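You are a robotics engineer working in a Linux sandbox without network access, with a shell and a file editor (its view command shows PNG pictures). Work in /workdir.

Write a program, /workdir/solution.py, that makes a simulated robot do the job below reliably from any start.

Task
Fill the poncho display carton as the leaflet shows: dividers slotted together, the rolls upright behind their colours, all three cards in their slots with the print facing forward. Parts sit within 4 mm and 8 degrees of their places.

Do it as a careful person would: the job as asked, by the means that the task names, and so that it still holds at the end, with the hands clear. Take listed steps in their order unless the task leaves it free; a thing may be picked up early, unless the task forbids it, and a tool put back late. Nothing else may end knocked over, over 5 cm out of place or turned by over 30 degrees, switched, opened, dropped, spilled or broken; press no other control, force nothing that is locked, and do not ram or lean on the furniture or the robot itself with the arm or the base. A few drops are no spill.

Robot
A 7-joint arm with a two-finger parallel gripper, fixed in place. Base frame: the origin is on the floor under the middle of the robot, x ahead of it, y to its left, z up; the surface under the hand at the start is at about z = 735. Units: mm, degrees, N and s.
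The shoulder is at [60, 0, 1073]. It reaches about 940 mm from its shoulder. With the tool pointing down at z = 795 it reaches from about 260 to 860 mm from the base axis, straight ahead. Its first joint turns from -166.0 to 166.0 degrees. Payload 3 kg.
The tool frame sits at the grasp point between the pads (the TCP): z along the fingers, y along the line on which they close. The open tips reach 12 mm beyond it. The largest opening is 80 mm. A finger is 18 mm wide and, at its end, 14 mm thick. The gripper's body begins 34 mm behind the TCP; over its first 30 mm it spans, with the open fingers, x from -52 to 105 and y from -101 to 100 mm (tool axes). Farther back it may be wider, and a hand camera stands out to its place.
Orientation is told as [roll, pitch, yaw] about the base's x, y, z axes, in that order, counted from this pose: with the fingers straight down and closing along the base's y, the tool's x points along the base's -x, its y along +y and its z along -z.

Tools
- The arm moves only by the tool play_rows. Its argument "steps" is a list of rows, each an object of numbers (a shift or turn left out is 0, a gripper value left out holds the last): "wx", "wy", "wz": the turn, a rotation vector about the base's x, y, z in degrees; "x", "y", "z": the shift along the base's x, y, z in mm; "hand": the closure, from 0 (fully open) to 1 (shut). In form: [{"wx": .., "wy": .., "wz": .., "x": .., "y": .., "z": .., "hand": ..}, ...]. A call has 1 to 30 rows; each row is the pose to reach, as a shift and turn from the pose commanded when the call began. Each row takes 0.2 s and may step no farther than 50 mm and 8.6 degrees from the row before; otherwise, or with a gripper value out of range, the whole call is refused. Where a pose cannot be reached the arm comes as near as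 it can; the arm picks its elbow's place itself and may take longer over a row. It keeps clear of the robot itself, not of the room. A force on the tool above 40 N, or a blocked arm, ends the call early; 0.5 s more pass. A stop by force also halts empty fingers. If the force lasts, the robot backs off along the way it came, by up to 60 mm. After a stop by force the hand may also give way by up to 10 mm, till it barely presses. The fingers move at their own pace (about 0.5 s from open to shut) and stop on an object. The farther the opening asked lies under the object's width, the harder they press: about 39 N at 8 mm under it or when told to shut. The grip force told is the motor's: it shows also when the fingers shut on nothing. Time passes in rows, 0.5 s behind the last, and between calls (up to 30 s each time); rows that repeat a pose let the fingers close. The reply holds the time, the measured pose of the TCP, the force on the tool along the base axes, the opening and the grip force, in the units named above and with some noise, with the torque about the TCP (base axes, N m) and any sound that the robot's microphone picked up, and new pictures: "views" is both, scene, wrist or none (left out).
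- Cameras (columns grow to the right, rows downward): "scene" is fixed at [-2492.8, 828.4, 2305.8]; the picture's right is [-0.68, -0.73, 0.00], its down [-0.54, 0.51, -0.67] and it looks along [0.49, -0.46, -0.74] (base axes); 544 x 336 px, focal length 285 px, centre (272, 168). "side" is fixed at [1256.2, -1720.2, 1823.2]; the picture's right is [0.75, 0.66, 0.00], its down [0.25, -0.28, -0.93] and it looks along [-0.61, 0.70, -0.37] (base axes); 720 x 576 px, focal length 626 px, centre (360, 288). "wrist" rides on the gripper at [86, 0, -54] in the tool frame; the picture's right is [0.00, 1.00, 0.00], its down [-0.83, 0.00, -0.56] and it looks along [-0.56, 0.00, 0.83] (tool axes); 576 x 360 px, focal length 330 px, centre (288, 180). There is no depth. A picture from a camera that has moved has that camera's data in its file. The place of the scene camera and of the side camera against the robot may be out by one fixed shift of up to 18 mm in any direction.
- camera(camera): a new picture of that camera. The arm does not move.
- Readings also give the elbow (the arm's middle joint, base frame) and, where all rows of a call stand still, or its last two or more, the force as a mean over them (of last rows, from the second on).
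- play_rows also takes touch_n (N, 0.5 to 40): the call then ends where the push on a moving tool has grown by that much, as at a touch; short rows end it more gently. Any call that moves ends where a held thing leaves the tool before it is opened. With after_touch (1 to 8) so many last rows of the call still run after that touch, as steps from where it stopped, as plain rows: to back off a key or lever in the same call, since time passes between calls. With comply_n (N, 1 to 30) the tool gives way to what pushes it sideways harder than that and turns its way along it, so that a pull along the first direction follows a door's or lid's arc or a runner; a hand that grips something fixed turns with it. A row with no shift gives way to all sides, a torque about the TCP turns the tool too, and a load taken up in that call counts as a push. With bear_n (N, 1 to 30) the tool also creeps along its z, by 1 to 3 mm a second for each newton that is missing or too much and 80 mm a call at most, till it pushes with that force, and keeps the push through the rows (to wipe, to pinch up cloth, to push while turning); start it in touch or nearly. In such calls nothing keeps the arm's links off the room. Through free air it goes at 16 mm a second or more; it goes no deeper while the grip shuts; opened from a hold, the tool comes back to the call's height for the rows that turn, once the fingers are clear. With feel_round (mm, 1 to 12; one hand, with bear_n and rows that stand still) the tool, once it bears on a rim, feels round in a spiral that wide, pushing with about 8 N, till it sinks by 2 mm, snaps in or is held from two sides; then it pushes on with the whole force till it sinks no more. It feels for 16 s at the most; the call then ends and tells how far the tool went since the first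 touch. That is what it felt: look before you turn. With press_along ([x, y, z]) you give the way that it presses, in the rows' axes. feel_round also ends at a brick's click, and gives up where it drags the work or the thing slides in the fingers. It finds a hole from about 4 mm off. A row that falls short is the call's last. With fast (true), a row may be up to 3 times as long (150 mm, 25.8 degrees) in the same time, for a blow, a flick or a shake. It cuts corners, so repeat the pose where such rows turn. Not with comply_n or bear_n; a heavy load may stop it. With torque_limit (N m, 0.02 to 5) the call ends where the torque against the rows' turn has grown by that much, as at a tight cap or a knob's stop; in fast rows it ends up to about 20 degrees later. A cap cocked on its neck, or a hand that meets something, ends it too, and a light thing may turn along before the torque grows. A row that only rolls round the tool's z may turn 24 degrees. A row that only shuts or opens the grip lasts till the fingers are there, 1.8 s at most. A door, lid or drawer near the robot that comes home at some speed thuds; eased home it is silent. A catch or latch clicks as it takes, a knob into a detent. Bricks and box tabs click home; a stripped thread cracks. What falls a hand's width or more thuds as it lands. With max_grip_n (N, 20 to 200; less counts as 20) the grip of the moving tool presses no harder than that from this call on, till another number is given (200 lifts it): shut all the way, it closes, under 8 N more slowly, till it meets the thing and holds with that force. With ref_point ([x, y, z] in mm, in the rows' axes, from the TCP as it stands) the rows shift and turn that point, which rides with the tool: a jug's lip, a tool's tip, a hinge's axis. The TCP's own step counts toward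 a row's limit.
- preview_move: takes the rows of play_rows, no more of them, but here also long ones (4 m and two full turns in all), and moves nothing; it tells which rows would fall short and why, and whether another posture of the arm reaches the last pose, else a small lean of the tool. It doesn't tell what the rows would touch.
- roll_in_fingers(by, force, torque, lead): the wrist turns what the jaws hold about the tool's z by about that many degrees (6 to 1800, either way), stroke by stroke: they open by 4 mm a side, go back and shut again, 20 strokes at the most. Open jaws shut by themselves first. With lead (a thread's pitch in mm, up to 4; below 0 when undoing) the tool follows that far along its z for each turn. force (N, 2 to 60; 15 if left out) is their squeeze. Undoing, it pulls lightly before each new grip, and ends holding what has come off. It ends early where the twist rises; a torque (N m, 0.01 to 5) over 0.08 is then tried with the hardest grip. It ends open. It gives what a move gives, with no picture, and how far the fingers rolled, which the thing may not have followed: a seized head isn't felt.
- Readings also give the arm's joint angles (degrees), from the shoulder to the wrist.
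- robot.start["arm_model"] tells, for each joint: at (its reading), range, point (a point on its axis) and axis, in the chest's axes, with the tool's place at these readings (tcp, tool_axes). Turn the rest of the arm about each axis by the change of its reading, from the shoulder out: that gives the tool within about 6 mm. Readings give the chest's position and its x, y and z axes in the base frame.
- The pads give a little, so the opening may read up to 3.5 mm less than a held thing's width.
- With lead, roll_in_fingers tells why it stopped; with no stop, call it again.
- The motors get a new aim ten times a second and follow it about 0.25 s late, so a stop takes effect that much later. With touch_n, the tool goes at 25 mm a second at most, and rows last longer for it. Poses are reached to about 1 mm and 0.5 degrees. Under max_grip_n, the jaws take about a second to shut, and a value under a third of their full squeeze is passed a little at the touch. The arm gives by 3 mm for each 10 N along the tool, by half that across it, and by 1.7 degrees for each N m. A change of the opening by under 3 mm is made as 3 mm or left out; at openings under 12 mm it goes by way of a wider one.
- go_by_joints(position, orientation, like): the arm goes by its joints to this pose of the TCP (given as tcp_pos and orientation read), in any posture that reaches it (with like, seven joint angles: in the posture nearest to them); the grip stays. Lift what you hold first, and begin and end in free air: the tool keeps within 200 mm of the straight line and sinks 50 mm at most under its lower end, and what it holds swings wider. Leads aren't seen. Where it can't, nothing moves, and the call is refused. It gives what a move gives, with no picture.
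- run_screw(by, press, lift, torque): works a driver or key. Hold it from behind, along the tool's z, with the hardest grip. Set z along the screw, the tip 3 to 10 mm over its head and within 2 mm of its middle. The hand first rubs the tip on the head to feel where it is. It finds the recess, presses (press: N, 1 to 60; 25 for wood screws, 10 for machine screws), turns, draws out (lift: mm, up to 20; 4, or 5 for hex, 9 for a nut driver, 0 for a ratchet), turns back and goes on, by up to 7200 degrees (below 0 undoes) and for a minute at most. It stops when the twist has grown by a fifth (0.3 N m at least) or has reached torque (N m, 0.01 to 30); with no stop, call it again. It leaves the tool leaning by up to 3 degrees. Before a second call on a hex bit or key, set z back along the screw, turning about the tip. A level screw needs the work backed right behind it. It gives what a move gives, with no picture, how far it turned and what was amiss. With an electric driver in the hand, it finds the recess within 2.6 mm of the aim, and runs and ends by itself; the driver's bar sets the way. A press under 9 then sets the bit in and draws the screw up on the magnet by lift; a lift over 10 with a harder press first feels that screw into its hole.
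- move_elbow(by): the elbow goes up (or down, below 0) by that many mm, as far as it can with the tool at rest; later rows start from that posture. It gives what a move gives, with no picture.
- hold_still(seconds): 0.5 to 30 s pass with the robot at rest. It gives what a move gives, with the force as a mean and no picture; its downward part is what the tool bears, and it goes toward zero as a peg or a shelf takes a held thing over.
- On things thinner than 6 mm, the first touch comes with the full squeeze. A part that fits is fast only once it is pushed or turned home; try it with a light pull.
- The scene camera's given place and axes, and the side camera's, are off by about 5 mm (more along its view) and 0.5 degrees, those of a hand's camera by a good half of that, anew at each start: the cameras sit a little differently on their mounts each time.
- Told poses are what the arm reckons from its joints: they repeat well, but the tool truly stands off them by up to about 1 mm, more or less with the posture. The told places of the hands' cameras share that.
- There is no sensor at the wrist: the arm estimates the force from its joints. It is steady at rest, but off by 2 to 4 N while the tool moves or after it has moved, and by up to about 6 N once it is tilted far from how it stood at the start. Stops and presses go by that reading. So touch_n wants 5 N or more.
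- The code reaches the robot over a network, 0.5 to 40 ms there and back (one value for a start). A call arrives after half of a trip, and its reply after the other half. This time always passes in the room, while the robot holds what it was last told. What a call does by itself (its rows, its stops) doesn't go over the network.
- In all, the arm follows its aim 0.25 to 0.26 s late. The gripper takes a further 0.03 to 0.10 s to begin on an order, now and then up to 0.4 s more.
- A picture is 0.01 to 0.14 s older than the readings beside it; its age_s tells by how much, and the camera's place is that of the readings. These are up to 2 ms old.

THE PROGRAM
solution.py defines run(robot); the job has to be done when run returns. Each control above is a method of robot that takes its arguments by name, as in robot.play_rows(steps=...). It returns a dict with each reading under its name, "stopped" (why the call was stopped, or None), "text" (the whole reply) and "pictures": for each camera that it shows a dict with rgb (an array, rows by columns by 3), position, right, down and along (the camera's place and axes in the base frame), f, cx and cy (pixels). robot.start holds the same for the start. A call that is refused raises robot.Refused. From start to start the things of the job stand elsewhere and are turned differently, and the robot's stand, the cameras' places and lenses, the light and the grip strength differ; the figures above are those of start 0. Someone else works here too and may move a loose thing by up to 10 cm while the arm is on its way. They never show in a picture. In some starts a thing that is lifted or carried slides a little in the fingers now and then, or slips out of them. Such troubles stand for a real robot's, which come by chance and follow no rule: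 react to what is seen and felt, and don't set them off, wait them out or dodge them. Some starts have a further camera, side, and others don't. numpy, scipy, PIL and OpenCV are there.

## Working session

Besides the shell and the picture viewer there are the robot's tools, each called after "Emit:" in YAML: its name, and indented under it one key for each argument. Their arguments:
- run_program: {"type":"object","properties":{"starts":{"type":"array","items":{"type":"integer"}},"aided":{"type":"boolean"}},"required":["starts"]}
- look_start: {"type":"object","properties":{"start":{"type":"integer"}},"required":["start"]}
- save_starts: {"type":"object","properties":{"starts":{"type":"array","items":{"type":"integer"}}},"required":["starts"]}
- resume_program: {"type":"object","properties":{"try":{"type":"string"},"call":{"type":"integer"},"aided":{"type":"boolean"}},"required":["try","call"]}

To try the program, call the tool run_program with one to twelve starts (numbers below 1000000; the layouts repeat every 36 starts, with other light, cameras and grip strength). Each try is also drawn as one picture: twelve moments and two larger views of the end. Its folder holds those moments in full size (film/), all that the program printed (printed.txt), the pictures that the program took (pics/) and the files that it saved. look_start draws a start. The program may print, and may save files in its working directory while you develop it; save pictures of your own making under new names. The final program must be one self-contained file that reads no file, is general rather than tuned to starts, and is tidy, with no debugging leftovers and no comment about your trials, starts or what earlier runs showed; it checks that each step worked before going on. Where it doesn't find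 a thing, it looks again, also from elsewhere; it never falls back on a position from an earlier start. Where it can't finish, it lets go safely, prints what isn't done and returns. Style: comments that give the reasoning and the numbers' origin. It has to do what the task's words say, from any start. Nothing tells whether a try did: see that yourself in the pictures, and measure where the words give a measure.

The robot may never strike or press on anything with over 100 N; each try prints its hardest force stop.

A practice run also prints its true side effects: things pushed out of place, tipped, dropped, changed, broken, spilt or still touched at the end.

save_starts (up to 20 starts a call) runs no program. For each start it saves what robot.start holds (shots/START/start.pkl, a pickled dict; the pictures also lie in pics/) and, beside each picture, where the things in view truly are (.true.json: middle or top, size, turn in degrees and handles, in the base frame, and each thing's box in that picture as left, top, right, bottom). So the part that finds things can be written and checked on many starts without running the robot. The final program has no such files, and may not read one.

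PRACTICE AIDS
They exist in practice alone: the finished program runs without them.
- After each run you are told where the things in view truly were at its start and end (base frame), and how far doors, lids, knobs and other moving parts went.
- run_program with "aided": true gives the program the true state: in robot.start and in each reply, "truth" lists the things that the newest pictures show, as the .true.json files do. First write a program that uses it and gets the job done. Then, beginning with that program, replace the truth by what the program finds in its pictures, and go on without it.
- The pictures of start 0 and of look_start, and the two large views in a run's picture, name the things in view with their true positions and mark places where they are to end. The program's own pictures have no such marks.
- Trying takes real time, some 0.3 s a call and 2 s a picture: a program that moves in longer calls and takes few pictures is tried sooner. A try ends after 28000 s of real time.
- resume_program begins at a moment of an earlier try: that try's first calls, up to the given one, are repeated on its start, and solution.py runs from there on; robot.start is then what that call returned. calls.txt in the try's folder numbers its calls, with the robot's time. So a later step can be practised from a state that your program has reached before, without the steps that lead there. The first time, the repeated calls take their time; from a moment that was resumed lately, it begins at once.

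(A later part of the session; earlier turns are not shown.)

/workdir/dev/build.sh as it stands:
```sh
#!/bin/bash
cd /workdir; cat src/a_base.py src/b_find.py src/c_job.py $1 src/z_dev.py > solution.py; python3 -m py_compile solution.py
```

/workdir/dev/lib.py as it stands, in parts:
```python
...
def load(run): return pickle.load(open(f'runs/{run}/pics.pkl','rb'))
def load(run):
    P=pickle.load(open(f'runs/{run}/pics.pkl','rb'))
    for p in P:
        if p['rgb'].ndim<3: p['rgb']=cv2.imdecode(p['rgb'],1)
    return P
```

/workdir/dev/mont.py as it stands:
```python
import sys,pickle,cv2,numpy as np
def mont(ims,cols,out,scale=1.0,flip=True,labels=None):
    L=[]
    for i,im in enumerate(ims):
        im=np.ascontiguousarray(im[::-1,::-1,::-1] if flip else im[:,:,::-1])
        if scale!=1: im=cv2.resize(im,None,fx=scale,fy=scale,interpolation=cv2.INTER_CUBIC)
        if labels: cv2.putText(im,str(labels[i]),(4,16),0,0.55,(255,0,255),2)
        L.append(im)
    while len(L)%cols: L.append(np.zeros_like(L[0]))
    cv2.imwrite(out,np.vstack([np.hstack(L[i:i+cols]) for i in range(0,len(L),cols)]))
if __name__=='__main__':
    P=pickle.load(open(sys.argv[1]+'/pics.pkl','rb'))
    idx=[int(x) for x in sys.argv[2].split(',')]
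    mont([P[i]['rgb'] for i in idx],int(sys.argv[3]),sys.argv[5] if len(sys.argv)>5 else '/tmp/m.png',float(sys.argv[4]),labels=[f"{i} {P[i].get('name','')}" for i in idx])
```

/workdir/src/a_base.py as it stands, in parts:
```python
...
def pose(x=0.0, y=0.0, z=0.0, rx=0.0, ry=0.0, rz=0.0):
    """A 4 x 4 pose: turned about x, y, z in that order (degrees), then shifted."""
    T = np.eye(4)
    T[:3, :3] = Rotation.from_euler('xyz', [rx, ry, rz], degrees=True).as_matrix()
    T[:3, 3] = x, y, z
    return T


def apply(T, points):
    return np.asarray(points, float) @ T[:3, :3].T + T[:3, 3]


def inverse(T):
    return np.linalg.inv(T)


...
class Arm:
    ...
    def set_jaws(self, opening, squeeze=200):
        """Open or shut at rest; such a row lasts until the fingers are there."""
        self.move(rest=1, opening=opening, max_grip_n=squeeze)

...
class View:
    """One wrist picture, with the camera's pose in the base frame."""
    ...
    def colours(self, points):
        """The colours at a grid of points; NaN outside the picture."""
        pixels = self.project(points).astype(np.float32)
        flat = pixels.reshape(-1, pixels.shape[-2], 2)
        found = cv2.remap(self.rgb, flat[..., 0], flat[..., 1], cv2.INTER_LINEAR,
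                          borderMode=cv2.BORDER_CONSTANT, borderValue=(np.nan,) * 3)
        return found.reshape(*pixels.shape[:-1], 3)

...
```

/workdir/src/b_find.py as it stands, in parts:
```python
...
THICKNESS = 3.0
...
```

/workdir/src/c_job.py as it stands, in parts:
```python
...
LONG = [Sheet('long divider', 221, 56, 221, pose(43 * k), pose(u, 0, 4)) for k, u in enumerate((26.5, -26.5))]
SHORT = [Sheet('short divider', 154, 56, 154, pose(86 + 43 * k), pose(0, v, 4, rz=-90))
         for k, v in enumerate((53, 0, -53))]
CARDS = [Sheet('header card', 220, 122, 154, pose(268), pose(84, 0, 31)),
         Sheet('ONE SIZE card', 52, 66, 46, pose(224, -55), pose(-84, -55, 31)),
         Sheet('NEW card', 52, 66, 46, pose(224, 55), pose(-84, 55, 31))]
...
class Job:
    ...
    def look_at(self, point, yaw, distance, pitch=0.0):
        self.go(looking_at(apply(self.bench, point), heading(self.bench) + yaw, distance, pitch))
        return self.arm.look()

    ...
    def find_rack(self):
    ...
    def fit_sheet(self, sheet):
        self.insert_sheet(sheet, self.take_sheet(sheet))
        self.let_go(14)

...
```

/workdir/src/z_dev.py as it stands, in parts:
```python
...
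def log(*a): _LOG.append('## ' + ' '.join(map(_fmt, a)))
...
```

```bash
cd /workdir; cat src/b_find.py; cat src/z_dev.py; cat dev/lib.py; cat dev/m.py
```

```text
# ---------------------------------------------------------------- rolls

ROLL_RADIUS, ROLL_HEIGHT, CAP_HEIGHT = 23.0, 100.0, 97.8
HUES = {'yellow': (47, 17), 'red': (357, 20), 'blue': (220, 30), 'green': (125, 45)}
Roll = namedtuple('Roll', 'colour place')


def colour_name(rgb):
    hue = cv2.cvtColor(np.float32([[rgb]]), cv2.COLOR_RGB2HSV)[0, 0, 0]
    return next((name for name, (middle, spread) in HUES.items() if abs(wrap(hue - middle)) < spread), None)


def find_rolls(view, ground, half_x, half_y):
    """The rolls that stand upright on the ground frame's x-y plane, told by their black caps."""
    frame = ground @ pose(z=CAP_HEIGHT)
    colours, x, y = view.plan(frame, half_x + 14, half_y + 14, 1.0)
    chroma = np.nan_to_num(np.ptp(colours, axis=2))
    angles = np.radians(np.arange(0, 360, 30))
    circle = np.c_[np.cos(angles), np.sin(angles)]
    ring = np.sort([shifted(chroma, *(10.0 * way)) for way in circle], axis=0)[2]
    score = cv2.blur((ring - cv2.blur(chroma, (5, 5))) / (ring + 30), (3, 3))
    rolls = []
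    while score.max() > 0.3:
        row, column = np.unravel_index(score.argmax(), score.shape)
        cv2.circle(score, (int(column), int(row)), 15, 0, -1)
        middle = np.array([x[row], y[column], 0.0])
        spokes = np.c_[circle, np.zeros(len(circle))]
        names = [colour_name(rgb) for rgb in np.nan_to_num(view.colours(apply(frame, middle + 10.0 * spokes)))]
        colour = max(HUES, key=names.count)
        if names.count(colour) < 10:
            continue
        radii = np.arange(1.5, 10.5, 0.1)
        for _ in range(2):
            level = np.nan_to_num(view.colours(apply(frame, middle + spokes[:, None] * radii[:, None])).max(2))
            half = (level[:, :5].mean(1) + level[:, -5:].mean(1)) / 2
            edge = radii[0] + 0.1 * (level < half[:, None]).sum(1)
            middle = middle + 2 * (edge[:, None] * spokes).mean(0)
        dark = level[:, 0].mean() < 0.7 * np.median(level[:, -1])
        if dark and 4.2 < edge.mean() < 7.5 and edge.std() < 1.0:
            rolls.append(Roll(colour, apply(ground, middle)))
    return rolls


# ---------------------------------------------------------------- dividers and cards

THICKNESS = 3.0


def top_edge_profile(view, top, length, reach):
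    """For each shift across a sheet, how much it looks like its lit top edge there."""
    colours, x, _ = view.plan(top, reach + 4, length / 2, 0.5)
    level = np.log(colours + 10)
    near, strip, far = (level[k:len(x) - 16 + k] for k in (3, 8, 13))
    above_face = np.clip((strip - near)[..., RED], -0.4, 0.4)
    against_ground = np.clip(np.abs(strip - far).max(2), 0, 0.4)
    return x[8:-8], np.nan_to_num(above_face + 0.5 * against_ground).mean(1)


def find_ends(view, top, length, reach):
    """The shift along a sheet at which both its ends show, and the weaker end's contrast."""
    face = top @ pose(-THICKNESS / 2, 0, -9, ry=90)
    colours, _, y = view.plan(face, 9, length / 2 + reach + 2, 0.25)
    level = np.log(colours + 10)
    step = np.nan_to_num(np.clip(np.abs(level[:, 8:] - level[:, :-8]).max(2), 0, 1.0)).mean(0)
    step = cv2.GaussianBlur(step[None], (0, 1), 2.0)[0]
    shifts = np.arange(-reach, reach, 0.1)
    right, left = (np.interp(shifts + end, y[4:-4], step) for end in (-length / 2, length / 2))
    best = np.argmax(np.sqrt(left * right))
    return shifts[best], min(left[best], right[best])


# ======== development wrapper ========
import pickle, sys, traceback
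np.set_printoptions(precision=2, suppress=True, linewidth=200)
_LOG, _PICS, _N = [], [], [0]
def _fmt(a): return f'{a:.2f}' if isinstance(a, (float, np.floating)) else str(a)
def log(*a): _LOG.append('## ' + ' '.join(map(_fmt, a)))
class _Spy:
    def __init__(s, robot): s._r = robot; s.start = robot.start; s.Refused = robot.Refused
    def __getattr__(s, name):
        f = getattr(s._r, name)
        def call(**kw):
            r = f(**kw); _N[0] += 1
            who = '/'.join(fr.name for fr in traceback.extract_stack()[:-1] if fr.name not in ('run', 'do', '<module>', 'move') and fr.filename == __file__)[-60:]
            job = _JOB[0]; p = np.array(r.get('tcp_pos', [0, 0, 0]))
            if job is not None and job.bench is not None: p = apply(inverse(job.bench), p)
            k = {a: b for a, b in kw.items() if a not in ('steps', 'position', 'orientation', 'like', 'views')}
            line = f"{_N[0]} t={r.get('time_s')} {who} {k or ''} p={p} F={r.get('contact_force')} w={r.get('gripper_width')} g={r.get('grip_force')} q3={r.get('joint angles', [0]*7)[2]}"
            if r.get('stopped'): line += ' STOP: ' + r['stopped'][:130]
            for l in r.get('text', '').split('\n'):
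                if 'sound' in l.lower() or 'heard' in l.lower(): line += ' | ' + l
            if r.get('pictures', {}).get('wrist') is not None:
                q = r['pictures']['wrist']; line += f' PIC {len(_PICS)}'
                _PICS.append(dict(q, rgb=np.asarray(q['rgb'], np.uint8), name=who.replace('/look', '').split('/')[-1], who=who, call=_N[0], tool=pose(*r['tcp_pos'], *r['orientation']) @ DOWN,
                                  width=r['gripper_width'], mount=job.arm.mount, bench=job.bench, truth=r.get('truth')))
            _LOG.append(line)
            return r
        return call
_JOB = [None]
_init = Job.__init__
def _init2(self, robot): _init(self, robot); _JOB[0] = self
Job.__init__ = _init2
_run = run
def run(robot):
    try: _run(_Spy(robot))
    except Exception: log(traceback.format_exc()); print(traceback.format_exc()[-300:])
    finally:
        open('log.txt', 'w').write('\n'.join(_LOG) + '\n')
        for p in _PICS: p['rgb'] = cv2.imencode('.png', p['rgb'])[1]
        pickle.dump(_PICS, open('pics.pkl', 'wb'))
import sys,pickle,json,time,glob; sys.path.insert(0,'src'); sys.path.insert(0,'dev')
import numpy as np,cv2
from mont import mont
np.set_printoptions(precision=2,suppress=True,linewidth=170)
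def load(run): return pickle.load(open(f'runs/{run}/pics.pkl','rb'))
def load(run):
    P=pickle.load(open(f'runs/{run}/pics.pkl','rb'))
    for p in P:
        if p['rgb'].ndim<3: p['rgb']=cv2.imdecode(p['rgb'],1)
    return P
import sys; sys.path.insert(0,'dev')
from lib import *
# usage: m.py cols scale run:i,j,a-b [run:...]
ims=[];lab=[]
for a in sys.argv[3:]:
    run,idx=a.split(':'); P=load(run); I=[]
    for x in idx.split(','):
        I+=list(range(int(x.split('-')[0]),int(x.split('-')[1])+1)) if '-' in x[1:] else [int(x)]
    for i in I:
        if i<len(P): ims.append(P[i]['rgb']); lab.append(f"{run.split('start')[1]}/{i} {P[i]['name']}")
mont(ims,int(sys.argv[1]),'/tmp/m.png',float(sys.argv[2]),labels=lab)
```

```bash
cd /workdir; cat src/c_job.py
```

```text
# ---------------------------------------------------------------- the job

Sheet = namedtuple('Sheet', 'name length height foot stand seat')
LONG = [Sheet('long divider', 221, 56, 221, pose(43 * k), pose(u, 0, 4)) for k, u in enumerate((26.5, -26.5))]
SHORT = [Sheet('short divider', 154, 56, 154, pose(86 + 43 * k), pose(0, v, 4, rz=-90))
         for k, v in enumerate((53, 0, -53))]
CARDS = [Sheet('header card', 220, 122, 154, pose(268), pose(84, 0, 31)),
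         Sheet('ONE SIZE card', 52, 66, 46, pose(224, -55), pose(-84, -55, 31)),
         Sheet('NEW card', 52, 66, 46, pose(224, 55), pose(-84, 55, 31))]
COLUMNS = {'yellow': 79.5, 'red': 26.5, 'blue': -26.5, 'green': -79.5}
ROWS = (53.0, 0.0, -53.0)
ROLL_GRIP = 81.0
TRAVEL = 230.0


class Job:
    def __init__(self, robot):
        self.arm = Arm(robot)
        self.bench = None
        self.rack = None
        self.rolls = []

    def at_travel_height(self, tool):
        return raised(tool, max(0.0, self.bench[2, 3] + TRAVEL - tool[2, 3]))

    def go(self, tool):
        """Up, across and down to a pose in free air."""
        arm = self.arm
        if arm.aim[2, 3] < self.bench[2, 3] + TRAVEL - 25:
            arm.move(self.at_travel_height(arm.aim))
        high = self.at_travel_height(tool)
        if not (arm.swing(high) and (high[2, 3] - tool[2, 3] < 1 or arm.move(tool))):
            raise Trouble(arm.stopped)

    def look_at(self, point, yaw, distance, pitch=0.0):
        self.go(looking_at(apply(self.bench, point), heading(self.bench) + yaw, distance, pitch))
        return self.arm.look()

    def find_carton(self):
        arm, rim_z = self.arm, 735.0 + TABLE_TO_MAT + RIM
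        azimuth = np.degrees(np.arctan2(arm.tool[1, 3], arm.tool[0, 3]))
        view = View(arm.robot.start['pictures']['wrist'], arm.mount)
        for turn in (0, 30, -30, 60, -60, None):
            bench, agree = fit_rim(view, spot_carton(view, rim_z)[1], free_height=True)
            if agree >= 50:
                self.bench = bench
                return
            if turn is not None:
                arm.swing(looking_at(apply(pose(rz=azimuth + turn), [610, 0, rim_z]), azimuth + turn, 460, 10))
                view = arm.look()
        raise Trouble('the carton was not found')

    def calibrate(self):
        views, benches = [], []
        for point, yaw, distance, pitch in (((0, 0), -60, 280, 0), ((0, 90), 0, 300, 0), ((0, -90), 0, 300, 0),
                                            ((-110, 0), 90, 300, 0), ((50, 0), 90, 300, 0), ((0, 0), 90, 270, 30),
                                            ((0, 0), 180, 280, 0), ((0, 0), 180, 260, 20)):
            view = self.look_at((*point, RIM), yaw, distance, pitch)
            bench, agree = fit_rim(view, self.bench, (8.0, 3.0, 1.5), True)
            if agree >= 45:
                views.append(view)
                benches.append(bench)
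        self.arm.mount, self.bench, error = fit_mount(views, benches)
        log('cal', len(views), error, self.arm.mount[:3, 3], self.bench[:3, 3], heading(self.bench))

    def track_carton(self, view):
        bench, agree = fit_rim(view, self.bench, (4.0, 1.5))
        e = inverse(self.bench) @ bench
        log('track', agree, e[:2, 3], heading(e))
        if agree >= 25:
            self.bench = bench

    def find_rack(self):
        guess = self.bench @ pose(-155, 275)
        view = self.look_at((-40, 275, 56), 0, 330)
        x, score = top_edge_profile(view, guess @ pose(86, 0, 56), 110, 130)
        shifts = np.arange(-20, 20, 0.5)
        comb = sum(np.interp(shifts + 43 * k, x, score) for k in range(-2, 3))
        self.rack = guess @ pose(shifts[comb.argmax()])
        log('rack', shifts[comb.argmax()], comb.max())
        for sheet in LONG + SHORT + CARDS:
            self.find_sheet(sheet, view)

    def find_sheet(self, sheet, view=None):
        foot = self.rack @ sheet.stand
        if view is None:
            view = self.look_at(apply(inverse(self.bench) @ foot, (0, 0, sheet.height)), 0, 250 if sheet.length > 100 else 230)
        x, score = top_edge_profile(view, foot @ pose(z=sheet.height), 0.6 * sheet.length, 12)
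        lean = x[score.argmax()]
        along, contrast = find_ends(view, foot @ pose(lean, 0, sheet.height), sheet.length, 25)
        log('sheet', sheet.name, lean, score.max(), along, contrast)
        return foot @ pose(0, along)

    def plan_grip(self, sheet, foot):
        """The grip with the least tilt that reaches both the stand and the slot."""
        seat = self.bench @ sheet.seat
        offset = {221: -35.0, 154: 0.0, 220: 0.0, 52: 0.0}[sheet.length]
        leans = (-3.5,) if sheet is SHORT[2] else (0.0, -3.0)
        for tilt in range(0, 45, 5):
            for side in (90, -90)[tilt > 5:]:
                for lean in leans:
                    shift = offset - min(tilt * 1.5, sheet.length / 2 - 14)
                    grip = pose(0, shift, sheet.height - 4, rx=tilt, rz=0) @ pose(rz=side) @ DOWN
                    leaning = foot @ pose(ry=lean)
                    if all(reachable(raised(T @ grip, up)) for T in (leaning, seat) for up in (0, 110)):
                        log('grip', sheet.name, tilt, side, lean, shift)
                        return grip, leaning
        raise Trouble(f'the {sheet.name} is out of reach')

    def take_sheet(self, sheet):
        arm = self.arm
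        grip, foot = self.plan_grip(sheet, self.find_sheet(sheet))
        tool = foot @ grip
        arm.set_jaws(22)
        aside = pose(*(foot[:3, 0] * (-15 if sheet is SHORT[2] else 0)))
        self.go(aside @ tool @ pose(z=-60))
        arm.look()
        above = foot @ pose(z=20) @ grip
        if not arm.move(aside @ above, above, tool, touch_n=8):
            raise Trouble('blocked ' + arm.stopped)
        arm.set_jaws(0, 40)
        arm.look()
        if not 1.0 < arm.opening < 5.0:
            raise Trouble('no grip')
        grip = inverse(foot) @ arm.tool
        grip = pose(-apply(grip, [0, 0, 0])[0]) @ grip
        arm.move(pose(*(foot[:3, 2] * 16)) @ tool, step=6)
        arm.move(aside @ raised(tool, 40))
        return grip

    def insert_sheet(self, sheet, grip):
        arm = self.arm
        depth = RIM - sheet.seat[2, 3]
        card = sheet in CARDS

        def tool(height, along=0.0, across=0.0, tipped=False):
            corner = pose(0, -sheet.foot / 2)
            tip = np.degrees(np.arctan((5.0 if card else 9.0) / sheet.foot)) * tipped
            return (self.bench @ sheet.seat @ pose(across, along, depth + height)
                    @ corner @ pose(rx=tip) @ inverse(corner) @ grip)

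        for across in (0, 0.8, -0.8, 1.6, -1.6) if card else (0, 0):
            if not across:
                if card:
                    self.go(tool(110, across=25 * np.sign(sheet.seat[0, 3])))
                    view = arm.look()
                else:
                    view = self.look_at((0, 0, RIM), 90 + heading(sheet.seat), 300)
                self.track_carton(view)
                arm.move(tool(45), tool(12, 0 if card else 2.5, tipped=True))
                arm.look()
            if card:
                path = [tool(3, 0, across, True), tool(-4, 0, across, True), tool(-12, 0, across)]
            else:
                path = [tool(-4, 2.5, tipped=True), tool(-4, -1.5, tipped=True), tool(-8, -1.2)]
            if arm.move(*path, step=3, touch_n=7):
                arm.look()
                arm.move(tool(-depth - 8, 0 if card else -0.8, across), step=5, touch_n=9)
                left = apply(inverse(self.bench @ sheet.seat) @ arm.tool @ inverse(grip), [0, 0, 0])
                log('seated', sheet.name, left, arm.reply['contact_force'])
                arm.look()
                return
            log('missed', sheet.name, across)
            arm.move(tool(5, 0, across, True))
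            arm.look()
        raise Trouble('no insertion')

    def let_go(self, opening):
        arm = self.arm
        arm.set_jaws(opening)
        arm.move(raised(arm.aim, 25), step=10)

    def fit_sheet(self, sheet):
        self.insert_sheet(sheet, self.take_sheet(sheet))
        self.let_go(14)

    def survey_rolls(self):
        view = self.look_at((-30, -270, 100), 0, 350, 12)
        self.rolls = [roll for roll in find_rolls(view, self.bench @ pose(-20, -250), 260, 260)
                      if not self.in_carton(roll.place)]
        log('rolls', len(self.rolls))

    def in_carton(self, place):
        u, v, _ = apply(inverse(self.bench), place)
        return abs(u) < 90 and abs(v) < 115

    def roll_grip(self, roll):
        """The tool pose for a roll that leaves the fingers the most room."""
        others = np.array([other.place for other in self.rolls if other is not roll] + [[9e3, 0, 0]])
        best = None
        for yaw in range(-45, 136, 15):
            tool = pose(*roll.place, rz=heading(self.bench) + yaw) @ pose(z=ROLL_GRIP) @ DOWN
            seen = np.abs(apply(inverse(tool), others)[:, :2])
            room = np.linalg.norm(np.maximum(seen - [9, 46], 0), axis=1).min() - ROLL_RADIUS
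            merit = min(room, 14) - abs(yaw - 45) / 90
            if reachable(raised(tool, 60)) and reachable(tool) and (best is None or merit > best[0]):
                best = merit, tool

    def take_roll(self, colour):
        arm = self.arm
        for _ in range(4):
            mine = [roll for roll in self.rolls if roll.colour == colour and self.roll_grip(roll) is not None]
            if not mine:
                return False
            roll = min(mine, key=lambda roll: np.linalg.norm(roll.place - SHOULDER))
            arm.set_jaws(62)
            self.go(raised(self.roll_grip(roll), 85))
            near = [seen for seen in find_rolls(arm.look(), pose(*roll.place), 8, 8) if seen.colour == colour]
            if not near:
                log('roll moved', colour, roll.place)
                self.survey_rolls()
                continue
            log('roll', colour, near[0].place - roll.place)
            tool = pose(*(near[0].place - roll.place)) @ self.roll_grip(roll)
            if arm.move(raised(tool, 36)) and arm.move(tool, touch_n=8):
                arm.set_jaws(0, 25)
                arm.look()
                if 40 < arm.opening < 48:
                    self.rolls = [other for other in self.rolls if other is not roll]
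                    return True
            self.let_go(62)
            self.survey_rolls()
        return False

    def fit_roll(self, colour, u):
        arm = self.arm
        if not self.take_roll(colour):
            log('no roll', colour)
            return

        def tool(height):
            return self.bench @ pose(u, COLUMNS[colour], 4 + ROLL_GRIP + height, rz=45) @ DOWN

        self.track_carton(self.look_at((0, 0, RIM), 45, 300))
        arm.move(tool(125), tool(75))
        arm.look()
        arm.move(tool(-8), touch_n=9, step=6)
        log('placed', colour, apply(inverse(self.bench), arm.tool[:3, 3]), arm.reply['contact_force'])
        self.let_go(54)

    def do(self):
        self.find_carton()
        self.calibrate()
        self.find_rack()
        self.survey_rolls()
        for sheet in LONG + SHORT:
            self.fit_sheet(sheet)
        for colour in COLUMNS:
            for u in ROWS:
                self.fit_roll(colour, u)
        for sheet in CARDS:
            self.fit_sheet(sheet)
        self.arm.set_jaws(80)
        self.look_at((0, 0, RIM), 0, 330)
        self.look_at((0, 0, RIM), 90, 330, 25)


def run(robot):
    Job(robot).do()
```

View /workdir/start0/pics/000_side.png

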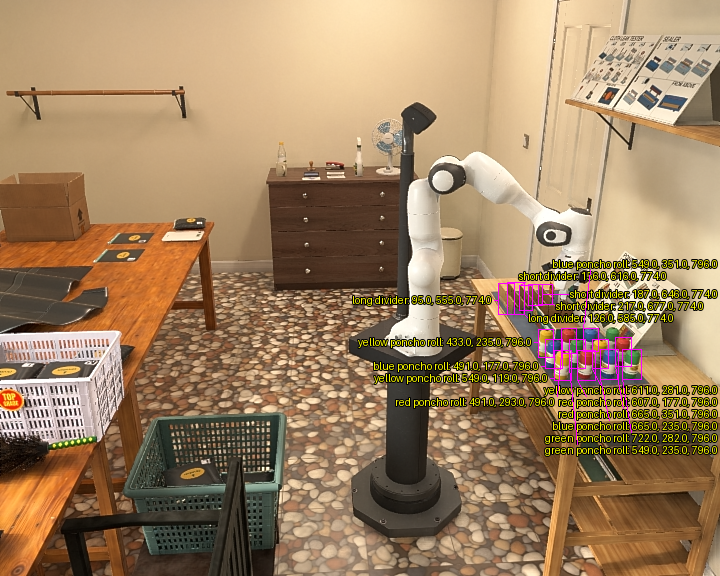

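```bash
cd /workdir; ls runs/010_start0; python3 dev/m.py 2 1.4 010_start0:9,11,18,25; cat dev/mont.py
```

```text
calls.txt
film
film.png
log.txt
pics
pics.pkl
printed.txt
solution.py
import sys,pickle,cv2,numpy as np
def mont(ims,cols,out,scale=1.0,flip=True,labels=None):
    L=[]
    for i,im in enumerate(ims):
        im=np.ascontiguousarray(im[::-1,::-1,::-1] if flip else im[:,:,::-1])
        if scale!=1: im=cv2.resize(im,None,fx=scale,fy=scale,interpolation=cv2.INTER_CUBIC)
        if labels: cv2.putText(im,str(labels[i]),(4,16),0,0.55,(255,0,255),2)
        L.append(im)
    while len(L)%cols: L.append(np.zeros_like(L[0]))
    cv2.imwrite(out,np.vstack([np.hstack(L[i:i+cols]) for i in range(0,len(L),cols)]))
if __name__=='__main__':
    P=pickle.load(open(sys.argv[1]+'/pics.pkl','rb'))
    idx=[int(x) for x in sys.argv[2].split(',')]
    mont([P[i]['rgb'] for i in idx],int(sys.argv[3]),sys.argv[5] if len(sys.argv)>5 else '/tmp/m.png',float(sys.argv[4]),labels=[f"{i} {P[i].get('name','')}" for i in idx])
```

View /tmp/m.png

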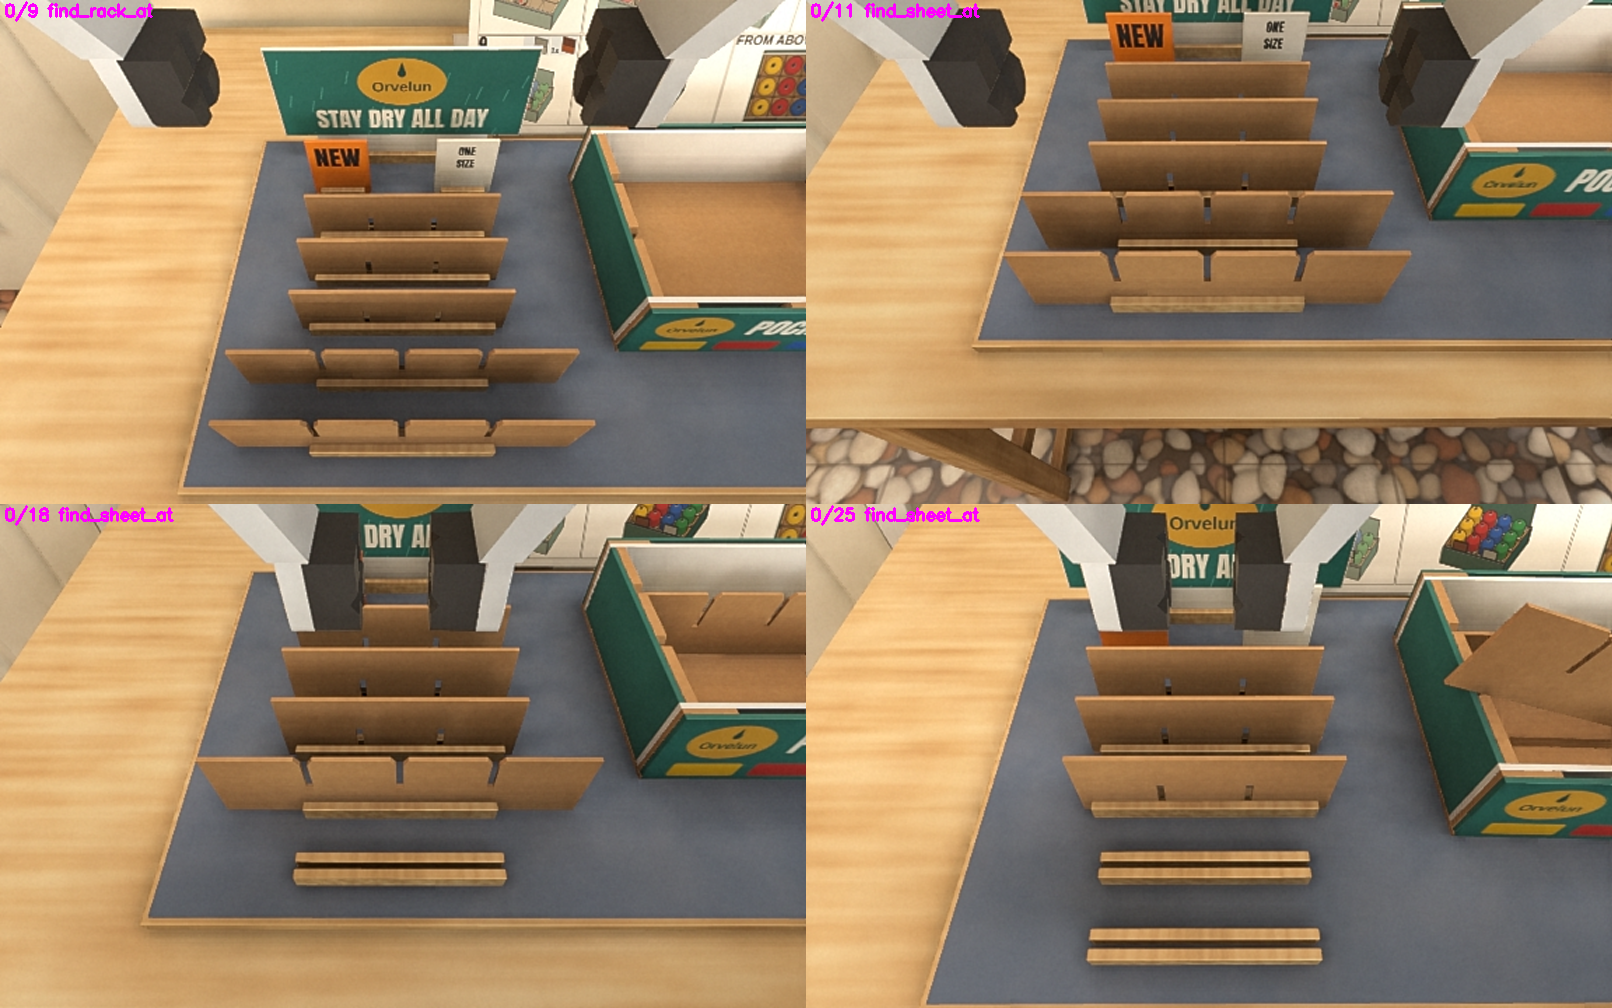

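```bash
cd /workdir; python3 - <<'EOF'
import re
s=open('src/b_find.py').read()
i=s.index('def top_edge_profile')
s=s[:i]+'''def corner_score(view, top, length, shifts, gap):
    """How clearly both top corners of an upright sheet show, for each shift (x, y, z) of it.

    The sheet lies along the frame's y with its top edge at the origin, and is seen from -x.
    Colours are compared `gap` mm to either side of its ends and of its top edge's far side.
    """
    def contrast(points, across):
        spots = shifts[..., None, :] + points
        inner, outer = (np.log(view.colours(apply(top, spots + way * gap * np.array(across))) + 10)
                        for way in (-1, 1))
        return np.nan_to_num(np.abs(inner - outer).max(-1)).clip(0, 0.6).mean(-1)

    steps = np.arange(3.0, 19.0, 3.0)
    score = 1.0
    for side in (-1, 1):
        score = score * contrast([(-THICKNESS / 2, side * length / 2, -step) for step in steps], (0, side, 0))
        score = score * contrast([(THICKNESS / 2, side * (length / 2 - step), 0) for step in steps], (1, 0, 0))
    return score ** 0.25


def shift_grid(half_x, half_y, pitch):
    x, y = (np.arange(-half, half + pitch / 2, pitch) for half in (half_x, half_y))
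    return np.stack([*np.meshgrid(x, y, indexing='ij'), np.zeros((len(x), len(y)))], -1)


def peak(grid, score):
    """The middle of the highest hill of a score over a grid, and its height."""
    top = np.unravel_index(score.argmax(), score.shape)
    weight = np.maximum(score - 0.8 * score[top], 0) * (np.linalg.norm(grid - grid[top], axis=-1) < 3.0) + 1e-12
    return (grid * weight[..., None]).sum((0, 1)) / weight.sum(), score[top]
'''
open('src/b_find.py','w').write(s)
EOF
cat > /tmp/t.py <<'EOF'
import sys; sys.path.insert(0,'dev')
from lib import *
exec(open('src/a_base.py').read()+open('src/b_find.py').read())
P=load('010_start0')
b=P[9]['bench']; rack=b@pose(-155,275)
S=[(221,56,0,0),(221,56,43,0),(154,56,86,0),(154,56,129,0),(154,56,172,0),(52,66,224,55),(52,66,224,-55),(220,122,268,0)]
ims=[]
for i in (9,11,18,25):
    v=View(P[i],P[i]['mount'])
    for L,H,u,vv in S:
        g=shift_grid(14,25,0.4)
        t=time.time()
        sc=corner_score(v,rack@pose(u,vv,H),L,g,1.0)
        p,h=peak(g,sc)
        m=sc.copy(); m[np.linalg.norm(g-p,axis=-1)<4]=0
        print(i,L,u,p[:2],round(h,2),round(m.max(),2),round(time.time()-t,2))
EOF
python3 /tmp/t.py
```

```text
9 221 0 [-0.39  0.04] 0.42 0.21 0.06
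9 221 43 [-0.48 -0.17] 0.38 0.22 0.07
9 154 86 [-0.7   0.27] 0.43 0.23 0.05
9 154 129 [-0.84  0.13] 0.36 0.22 0.05
9 154 172 [-1.27 -0.17] 0.33 0.23 0.06
9 52 224 [-6.37 -1.06] 0.51 0.49 0.05
9 52 224 [ 2.96 -0.6 ] 0.54 0.54 0.05
9 220 268 [-9.56 -3.06] 0.34 0.29 0.06
11 221 0 [-0.82  0.53] 0.37 0.29 0.05
11 221 43 [-1.03 -0.04] 0.36 0.34 0.05
11 154 86 [-1.34  0.15] 0.42 0.21 0.05
11 154 129 [-1.75 -0.03] 0.36 0.19 0.05
11 154 172 [-2.03 -0.21] 0.31 0.23 0.05
11 52 224 [-7.68 -1.17] 0.51 0.49 0.05
11 52 224 [-3.5   0.49] 0.42 0.27 0.05
11 220 268 [ 0. -0.] 0.0 0.0 0.07
18 221 0 [10.62  8.85] 0.07 0.06 0.05
18 221 43 [-0.71  0.35] 0.38 0.27 0.05
18 154 86 [-0.68  0.23] 0.44 0.23 0.05
18 154 129 [-1.22  0.07] 0.38 0.2 0.05
18 154 172 [-0.43  4.61] 0.2 0.15 0.05
18 52 224 [-12.39  -7.46] 0.12 0.1 0.05
18 52 224 [ 9.55 22.21] 0.15 0.15 0.05
18 220 268 [ 0. -0.] 0.0 0.0 0.07
25 221 0 [-10.83   8.22] 0.05 0.04 0.04
25 221 43 [ 10.5  -22.25] 0.08 0.08 0.04
25 154 86 [-0.71  0.03] 0.43 0.16 0.05
25 154 129 [-0.83  0.01] 0.4 0.2 0.04
25 154 172 [-1.29  0.05] 0.36 0.23 0.05
25 52 224 [-12.7   -2.16] 0.13 0.11 0.05
25 52 224 [ 3.99 23.65] 0.13 0.12 0.04
25 220 268 [ 0. -0.] 0.0 0.0 0.07
```

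```bash
cd /workdir; grep '##' runs/010_start0/log.txt | head -40; ls shots | tr '\n' ' '; python3 - <<'EOF'
import json,glob,numpy as np
np.set_printoptions(precision=1,suppress=True)
for s in (0,5,11,19,32):
    T={}
    for f in glob.glob(f'shots/{s}/pics/*.true.json'):
        d=json.load(open(f))
        if s==0 and 'side' in f: print(str(d)[:600])
EOF
```

```text
## cal 8 0.15 [-1.48  2.92  1.4 ] [398.97 469.38 746.41] 44.92
## rack -1.50 2.17
## sheet long divider -7.50 0.23 12.80 0.16
## sheet long divider 0.00 0.42 0.10 0.16
## sheet short divider 9.00 0.59 3.70 0.03
## sheet short divider 0.00 0.58 0.00 0.21
## sheet short divider -0.50 0.48 0.00 0.19
## sheet header card -7.50 0.60 -4.00 0.06
## sheet ONE SIZE card -1.50 0.35 0.30 0.46
## sheet NEW card -9.50 0.53 -2.00 0.38
## rolls 12
## sheet long divider 7.00 0.41 -2.40 0.03
## grip long divider 0 90 0.00 -35.00
## track 64 [-0.02 -0.3 ] -0.03
## seated long divider [ 0.52 -0.89 -0.6 ] [0.2, 1.3, 2.3]
## sheet long divider 7.50 0.53 -21.80 0.02
## grip long divider 0 90 0.00 -35.00
## track 66 [-0.61  0.98] -0.09
## seated long divider [-0.43 -1.37 14.  ] [1.9, 1.6, 1.5]
## sheet short divider 5.00 0.53 0.00 0.15
## grip short divider 0 90 0.00 0.00
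## track 62 [-1.91  5.29] -1.19
## missed short divider 0
## track 63 [ 0.07 -0.21] 0.02
## missed short divider 0
## Traceback (most recent call last):
0 1 10 11 12 13 14 15 16 17 18 19 2 20 21 22 23 24 25 26 27 28 29 3 30 31 32 33 34 35 36 37 4 5 6 7 72 73 8 9 {'time_s': 0.0, 'things': [{'name': 'long divider', 'centre': [95.0, 555.0, 774.0], 'size': [221.0, 3.0, 56.0], 'yaw': -45.0, 'tilt': 0, 'foot_top_z': [746.0, 802.0], 'box': [498, 283, 514, 314]}, {'name': 'long divider', 'centre': [126.0, 585.0, 774.0], 'size': [221.0, 3.0, 56.0], 'yaw': -45.0, 'tilt': 0, 'foot_top_z': [746.0, 802.0], 'box': [507, 282, 524, 314]}, {'name': 'short divider', 'centre': [156.0, 616.0, 774.0], 'size': [154.0, 3.0, 56.0], 'yaw': -45.0, 'tilt': 0, 'foot_top_z': [746.0, 802.0], 'box': [519, 285, 532, 310]}, {'name': 'short divider', 'centre': [187.0, 646.0, 774.0], '
```

```bash
cd /workdir; cat > /tmp/t.py <<'EOF'
import sys; sys.path.insert(0,'dev')
from lib import *
exec(open('src/a_base.py').read()+open('src/b_find.py').read())
P=load('009_start0')
print([(i,p.get('name')) for i,p in enumerate(P)])
EOF
python3 /tmp/t.py; python3 dev/m.py 3 1.0 009_start0:9-14
```

```text
[(0, 'survey'), (1, 'cal'), (2, 'cal'), (3, 'cal'), (4, 'cal'), (5, 'cal'), (6, 'cal'), (7, 'cal'), (8, 'cal'), (9, 'cal'), (10, 'bench'), (11, 'rolls'), (12, 'rolls'), (13, 'rack'), (14, 'rack'), (15, 'rack'), (16, 'after')]
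```

View /tmp/m.png

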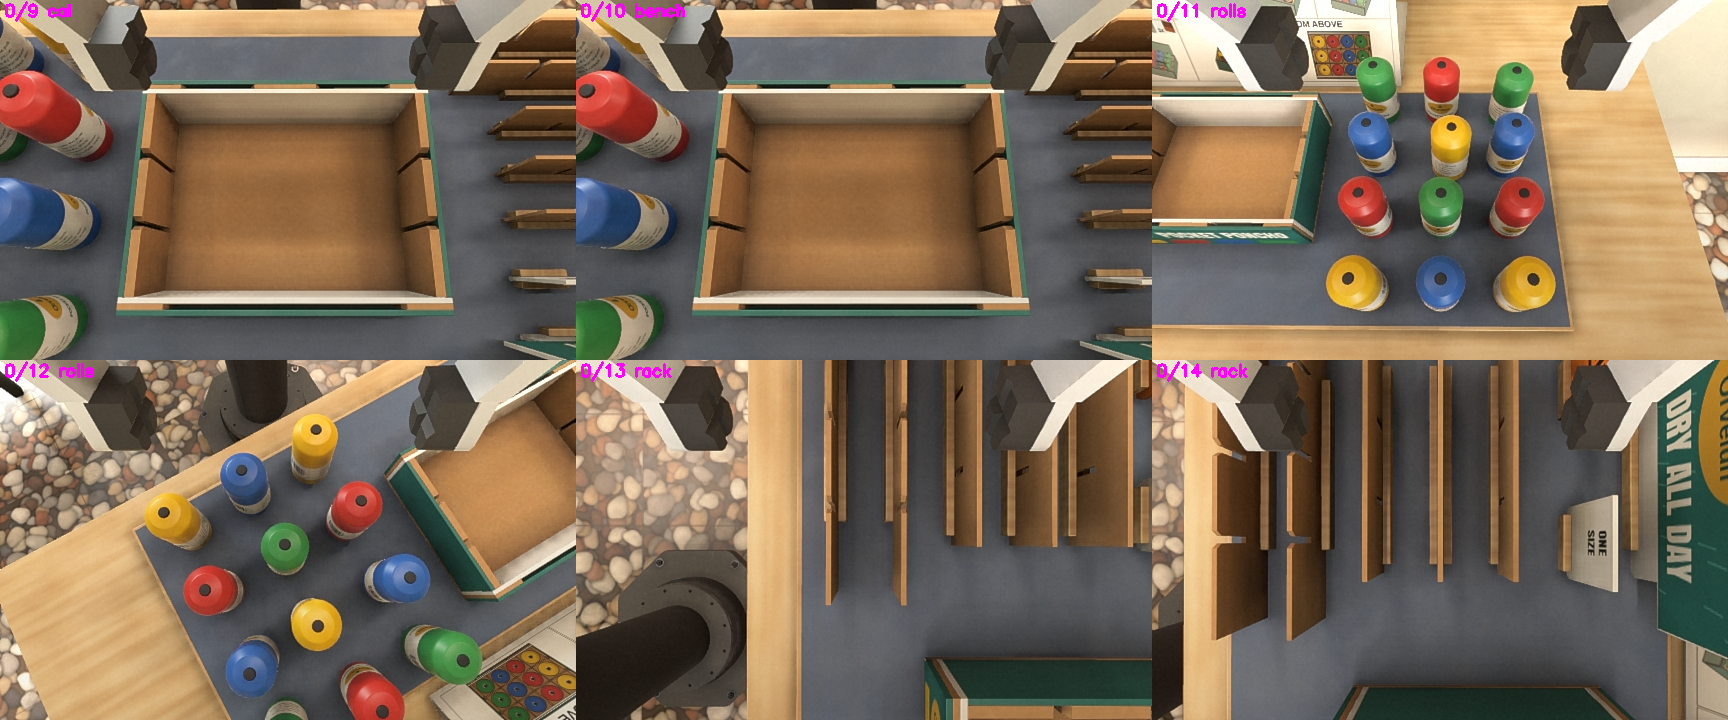

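```bash
cd /workdir; python3 - <<'EOF'
s=open('src/c_job.py').read()
i=s.index('    def find_rack'); j=s.index('    def plan_grip')
s=s[:i]+'''    def find_rack(self):
        guess = self.bench @ pose(-155, 275)
        view = self.look_at((-40, 275, 56), 0, 330)
        grid = shift_grid(12, 12, 0.5)
        score = sum(corner_score(view, guess @ sheet.stand @ pose(z=sheet.height), sheet.length, grid, 1.0)
                    for sheet in LONG + SHORT) / 5
        shift, clarity = peak(grid, score)
        self.rack = guess @ pose(*shift) @ pose(0.7)
        log('rack', shift, clarity)

    def find_sheet(self, sheet):
        foot = self.rack @ sheet.stand
        self.arm.set_jaws(80)
        view = self.look_at(apply(inverse(self.bench) @ foot, (0, 0, sheet.height)), 0, 260)
        grid = shift_grid(4 + sheet.height / 20, 25, 0.4)
        shift, clarity = peak(grid, corner_score(view, foot @ pose(z=sheet.height), sheet.length, grid, 1.0))
        log('sheet', sheet.name, shift, clarity)
        return foot @ pose(0, shift[1])

'''+s[j:]
s=s.replace('''        for sheet in CARDS:
            self.fit_sheet(sheet)''','''        self.arm.set_jaws(80)
        self.look_at((90, 230, 40), 90, 230)
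        self.look_at((60, 275, 20), 0, 250, 15)
        for sheet in CARDS:
            self.fit_sheet(sheet)''')
s=s.replace("arm.set_jaws(22)","arm.set_jaws(30 if sheet in CARDS else 22)")
s=s.replace("card = sheet in CARDS","card = 'card' in sheet.name").replace("30 if sheet in CARDS","30 if 'card' in sheet.name")
open('src/c_job.py','w').write(s)
EOF
dev/build.sh
```

```text
(no output)
```

Emit:
run_program:
  starts: [0]

```text
start 0: the program ran to its end; ended at 679 s after 456 calls; force stops 0; side effects: none; picture: runs/011_start0/film.png
truly, at the start (base frame, mm): long divider middle [95.0, 555.0, 774.0], turned -45.0 degrees; long divider middle [126.0, 585.0, 774.0], turned -45.0 degrees; short divider middle [156.0, 616.0, 774.0], turned -45.0 degrees; short divider middle [187.0, 646.0, 774.0], turned -45.0 degrees; short divider middle [217.0, 677.0, 774.0], turned -45.0 degrees; yellow poncho roll middle [549.0, 119.0, 796.0], turned -36.0 degrees; yellow poncho roll middle [611.0, 281.0, 796.0], turned 65.0 degrees; yellow poncho roll middle [433.0, 235.0, 796.0], turned -70.0 degrees; red poncho roll middle [607.0, 177.0, 796.0], turned -35.0 degrees; red poncho roll middle [665.0, 351.0, 796.0], turned -50.0 degrees; red poncho roll middle [491.0, 293.0, 796.0], turned -69.0 degrees; blue poncho roll middle [665.0, 235.0, 796.0], turned -34.0 degrees; blue poncho roll middle [491.0, 177.0, 796.0], turned -53.0 degrees; blue poncho roll middle [549.0, 351.0, 796.0], turned -68.0 degrees; green poncho roll middle [722.0, 282.0, 796.0], turned 55.0 degrees; green poncho roll middle [549.0, 235.0, 796.0], turned -52.0 degrees
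truly, at the end (base frame, mm): long divider middle [417.0, 484.0, 778.0], turned -45.0 degrees; long divider middle [380.0, 447.0, 778.0], turned -45.0 degrees; short divider middle [361.0, 503.0, 778.0], turned -136.0 degrees; short divider middle [398.0, 465.0, 778.0], turned -135.0 degrees; short divider middle [435.0, 428.0, 778.0], turned -135.0 degrees; yellow poncho roll middle [343.0, 522.0, 800.0], turned -36.0 degrees; yellow poncho roll middle [305.0, 488.0, 800.0], turned 72.0 degrees; yellow poncho roll middle [381.0, 558.0, 800.0], turned -71.0 degrees; red poncho roll middle [380.0, 484.0, 800.0], turned -35.0 degrees; red poncho roll middle [343.0, 448.0, 800.0], turned -52.0 degrees; red poncho roll middle [417.0, 521.0, 800.0], turned -69.0 degrees; blue poncho roll middle [380.0, 408.0, 800.0], turned -34.0 degrees; blue poncho roll middle [454.0, 483.0, 800.0], turned -53.0 degrees; blue poncho roll middle [417.0, 446.0, 800.0], turned -68.0 degrees; green poncho roll middle [419.0, 371.0, 800.0], turned 47.0 degrees; green poncho roll middle [492.0, 445.0, 800.0], turned -52.0 degrees
```

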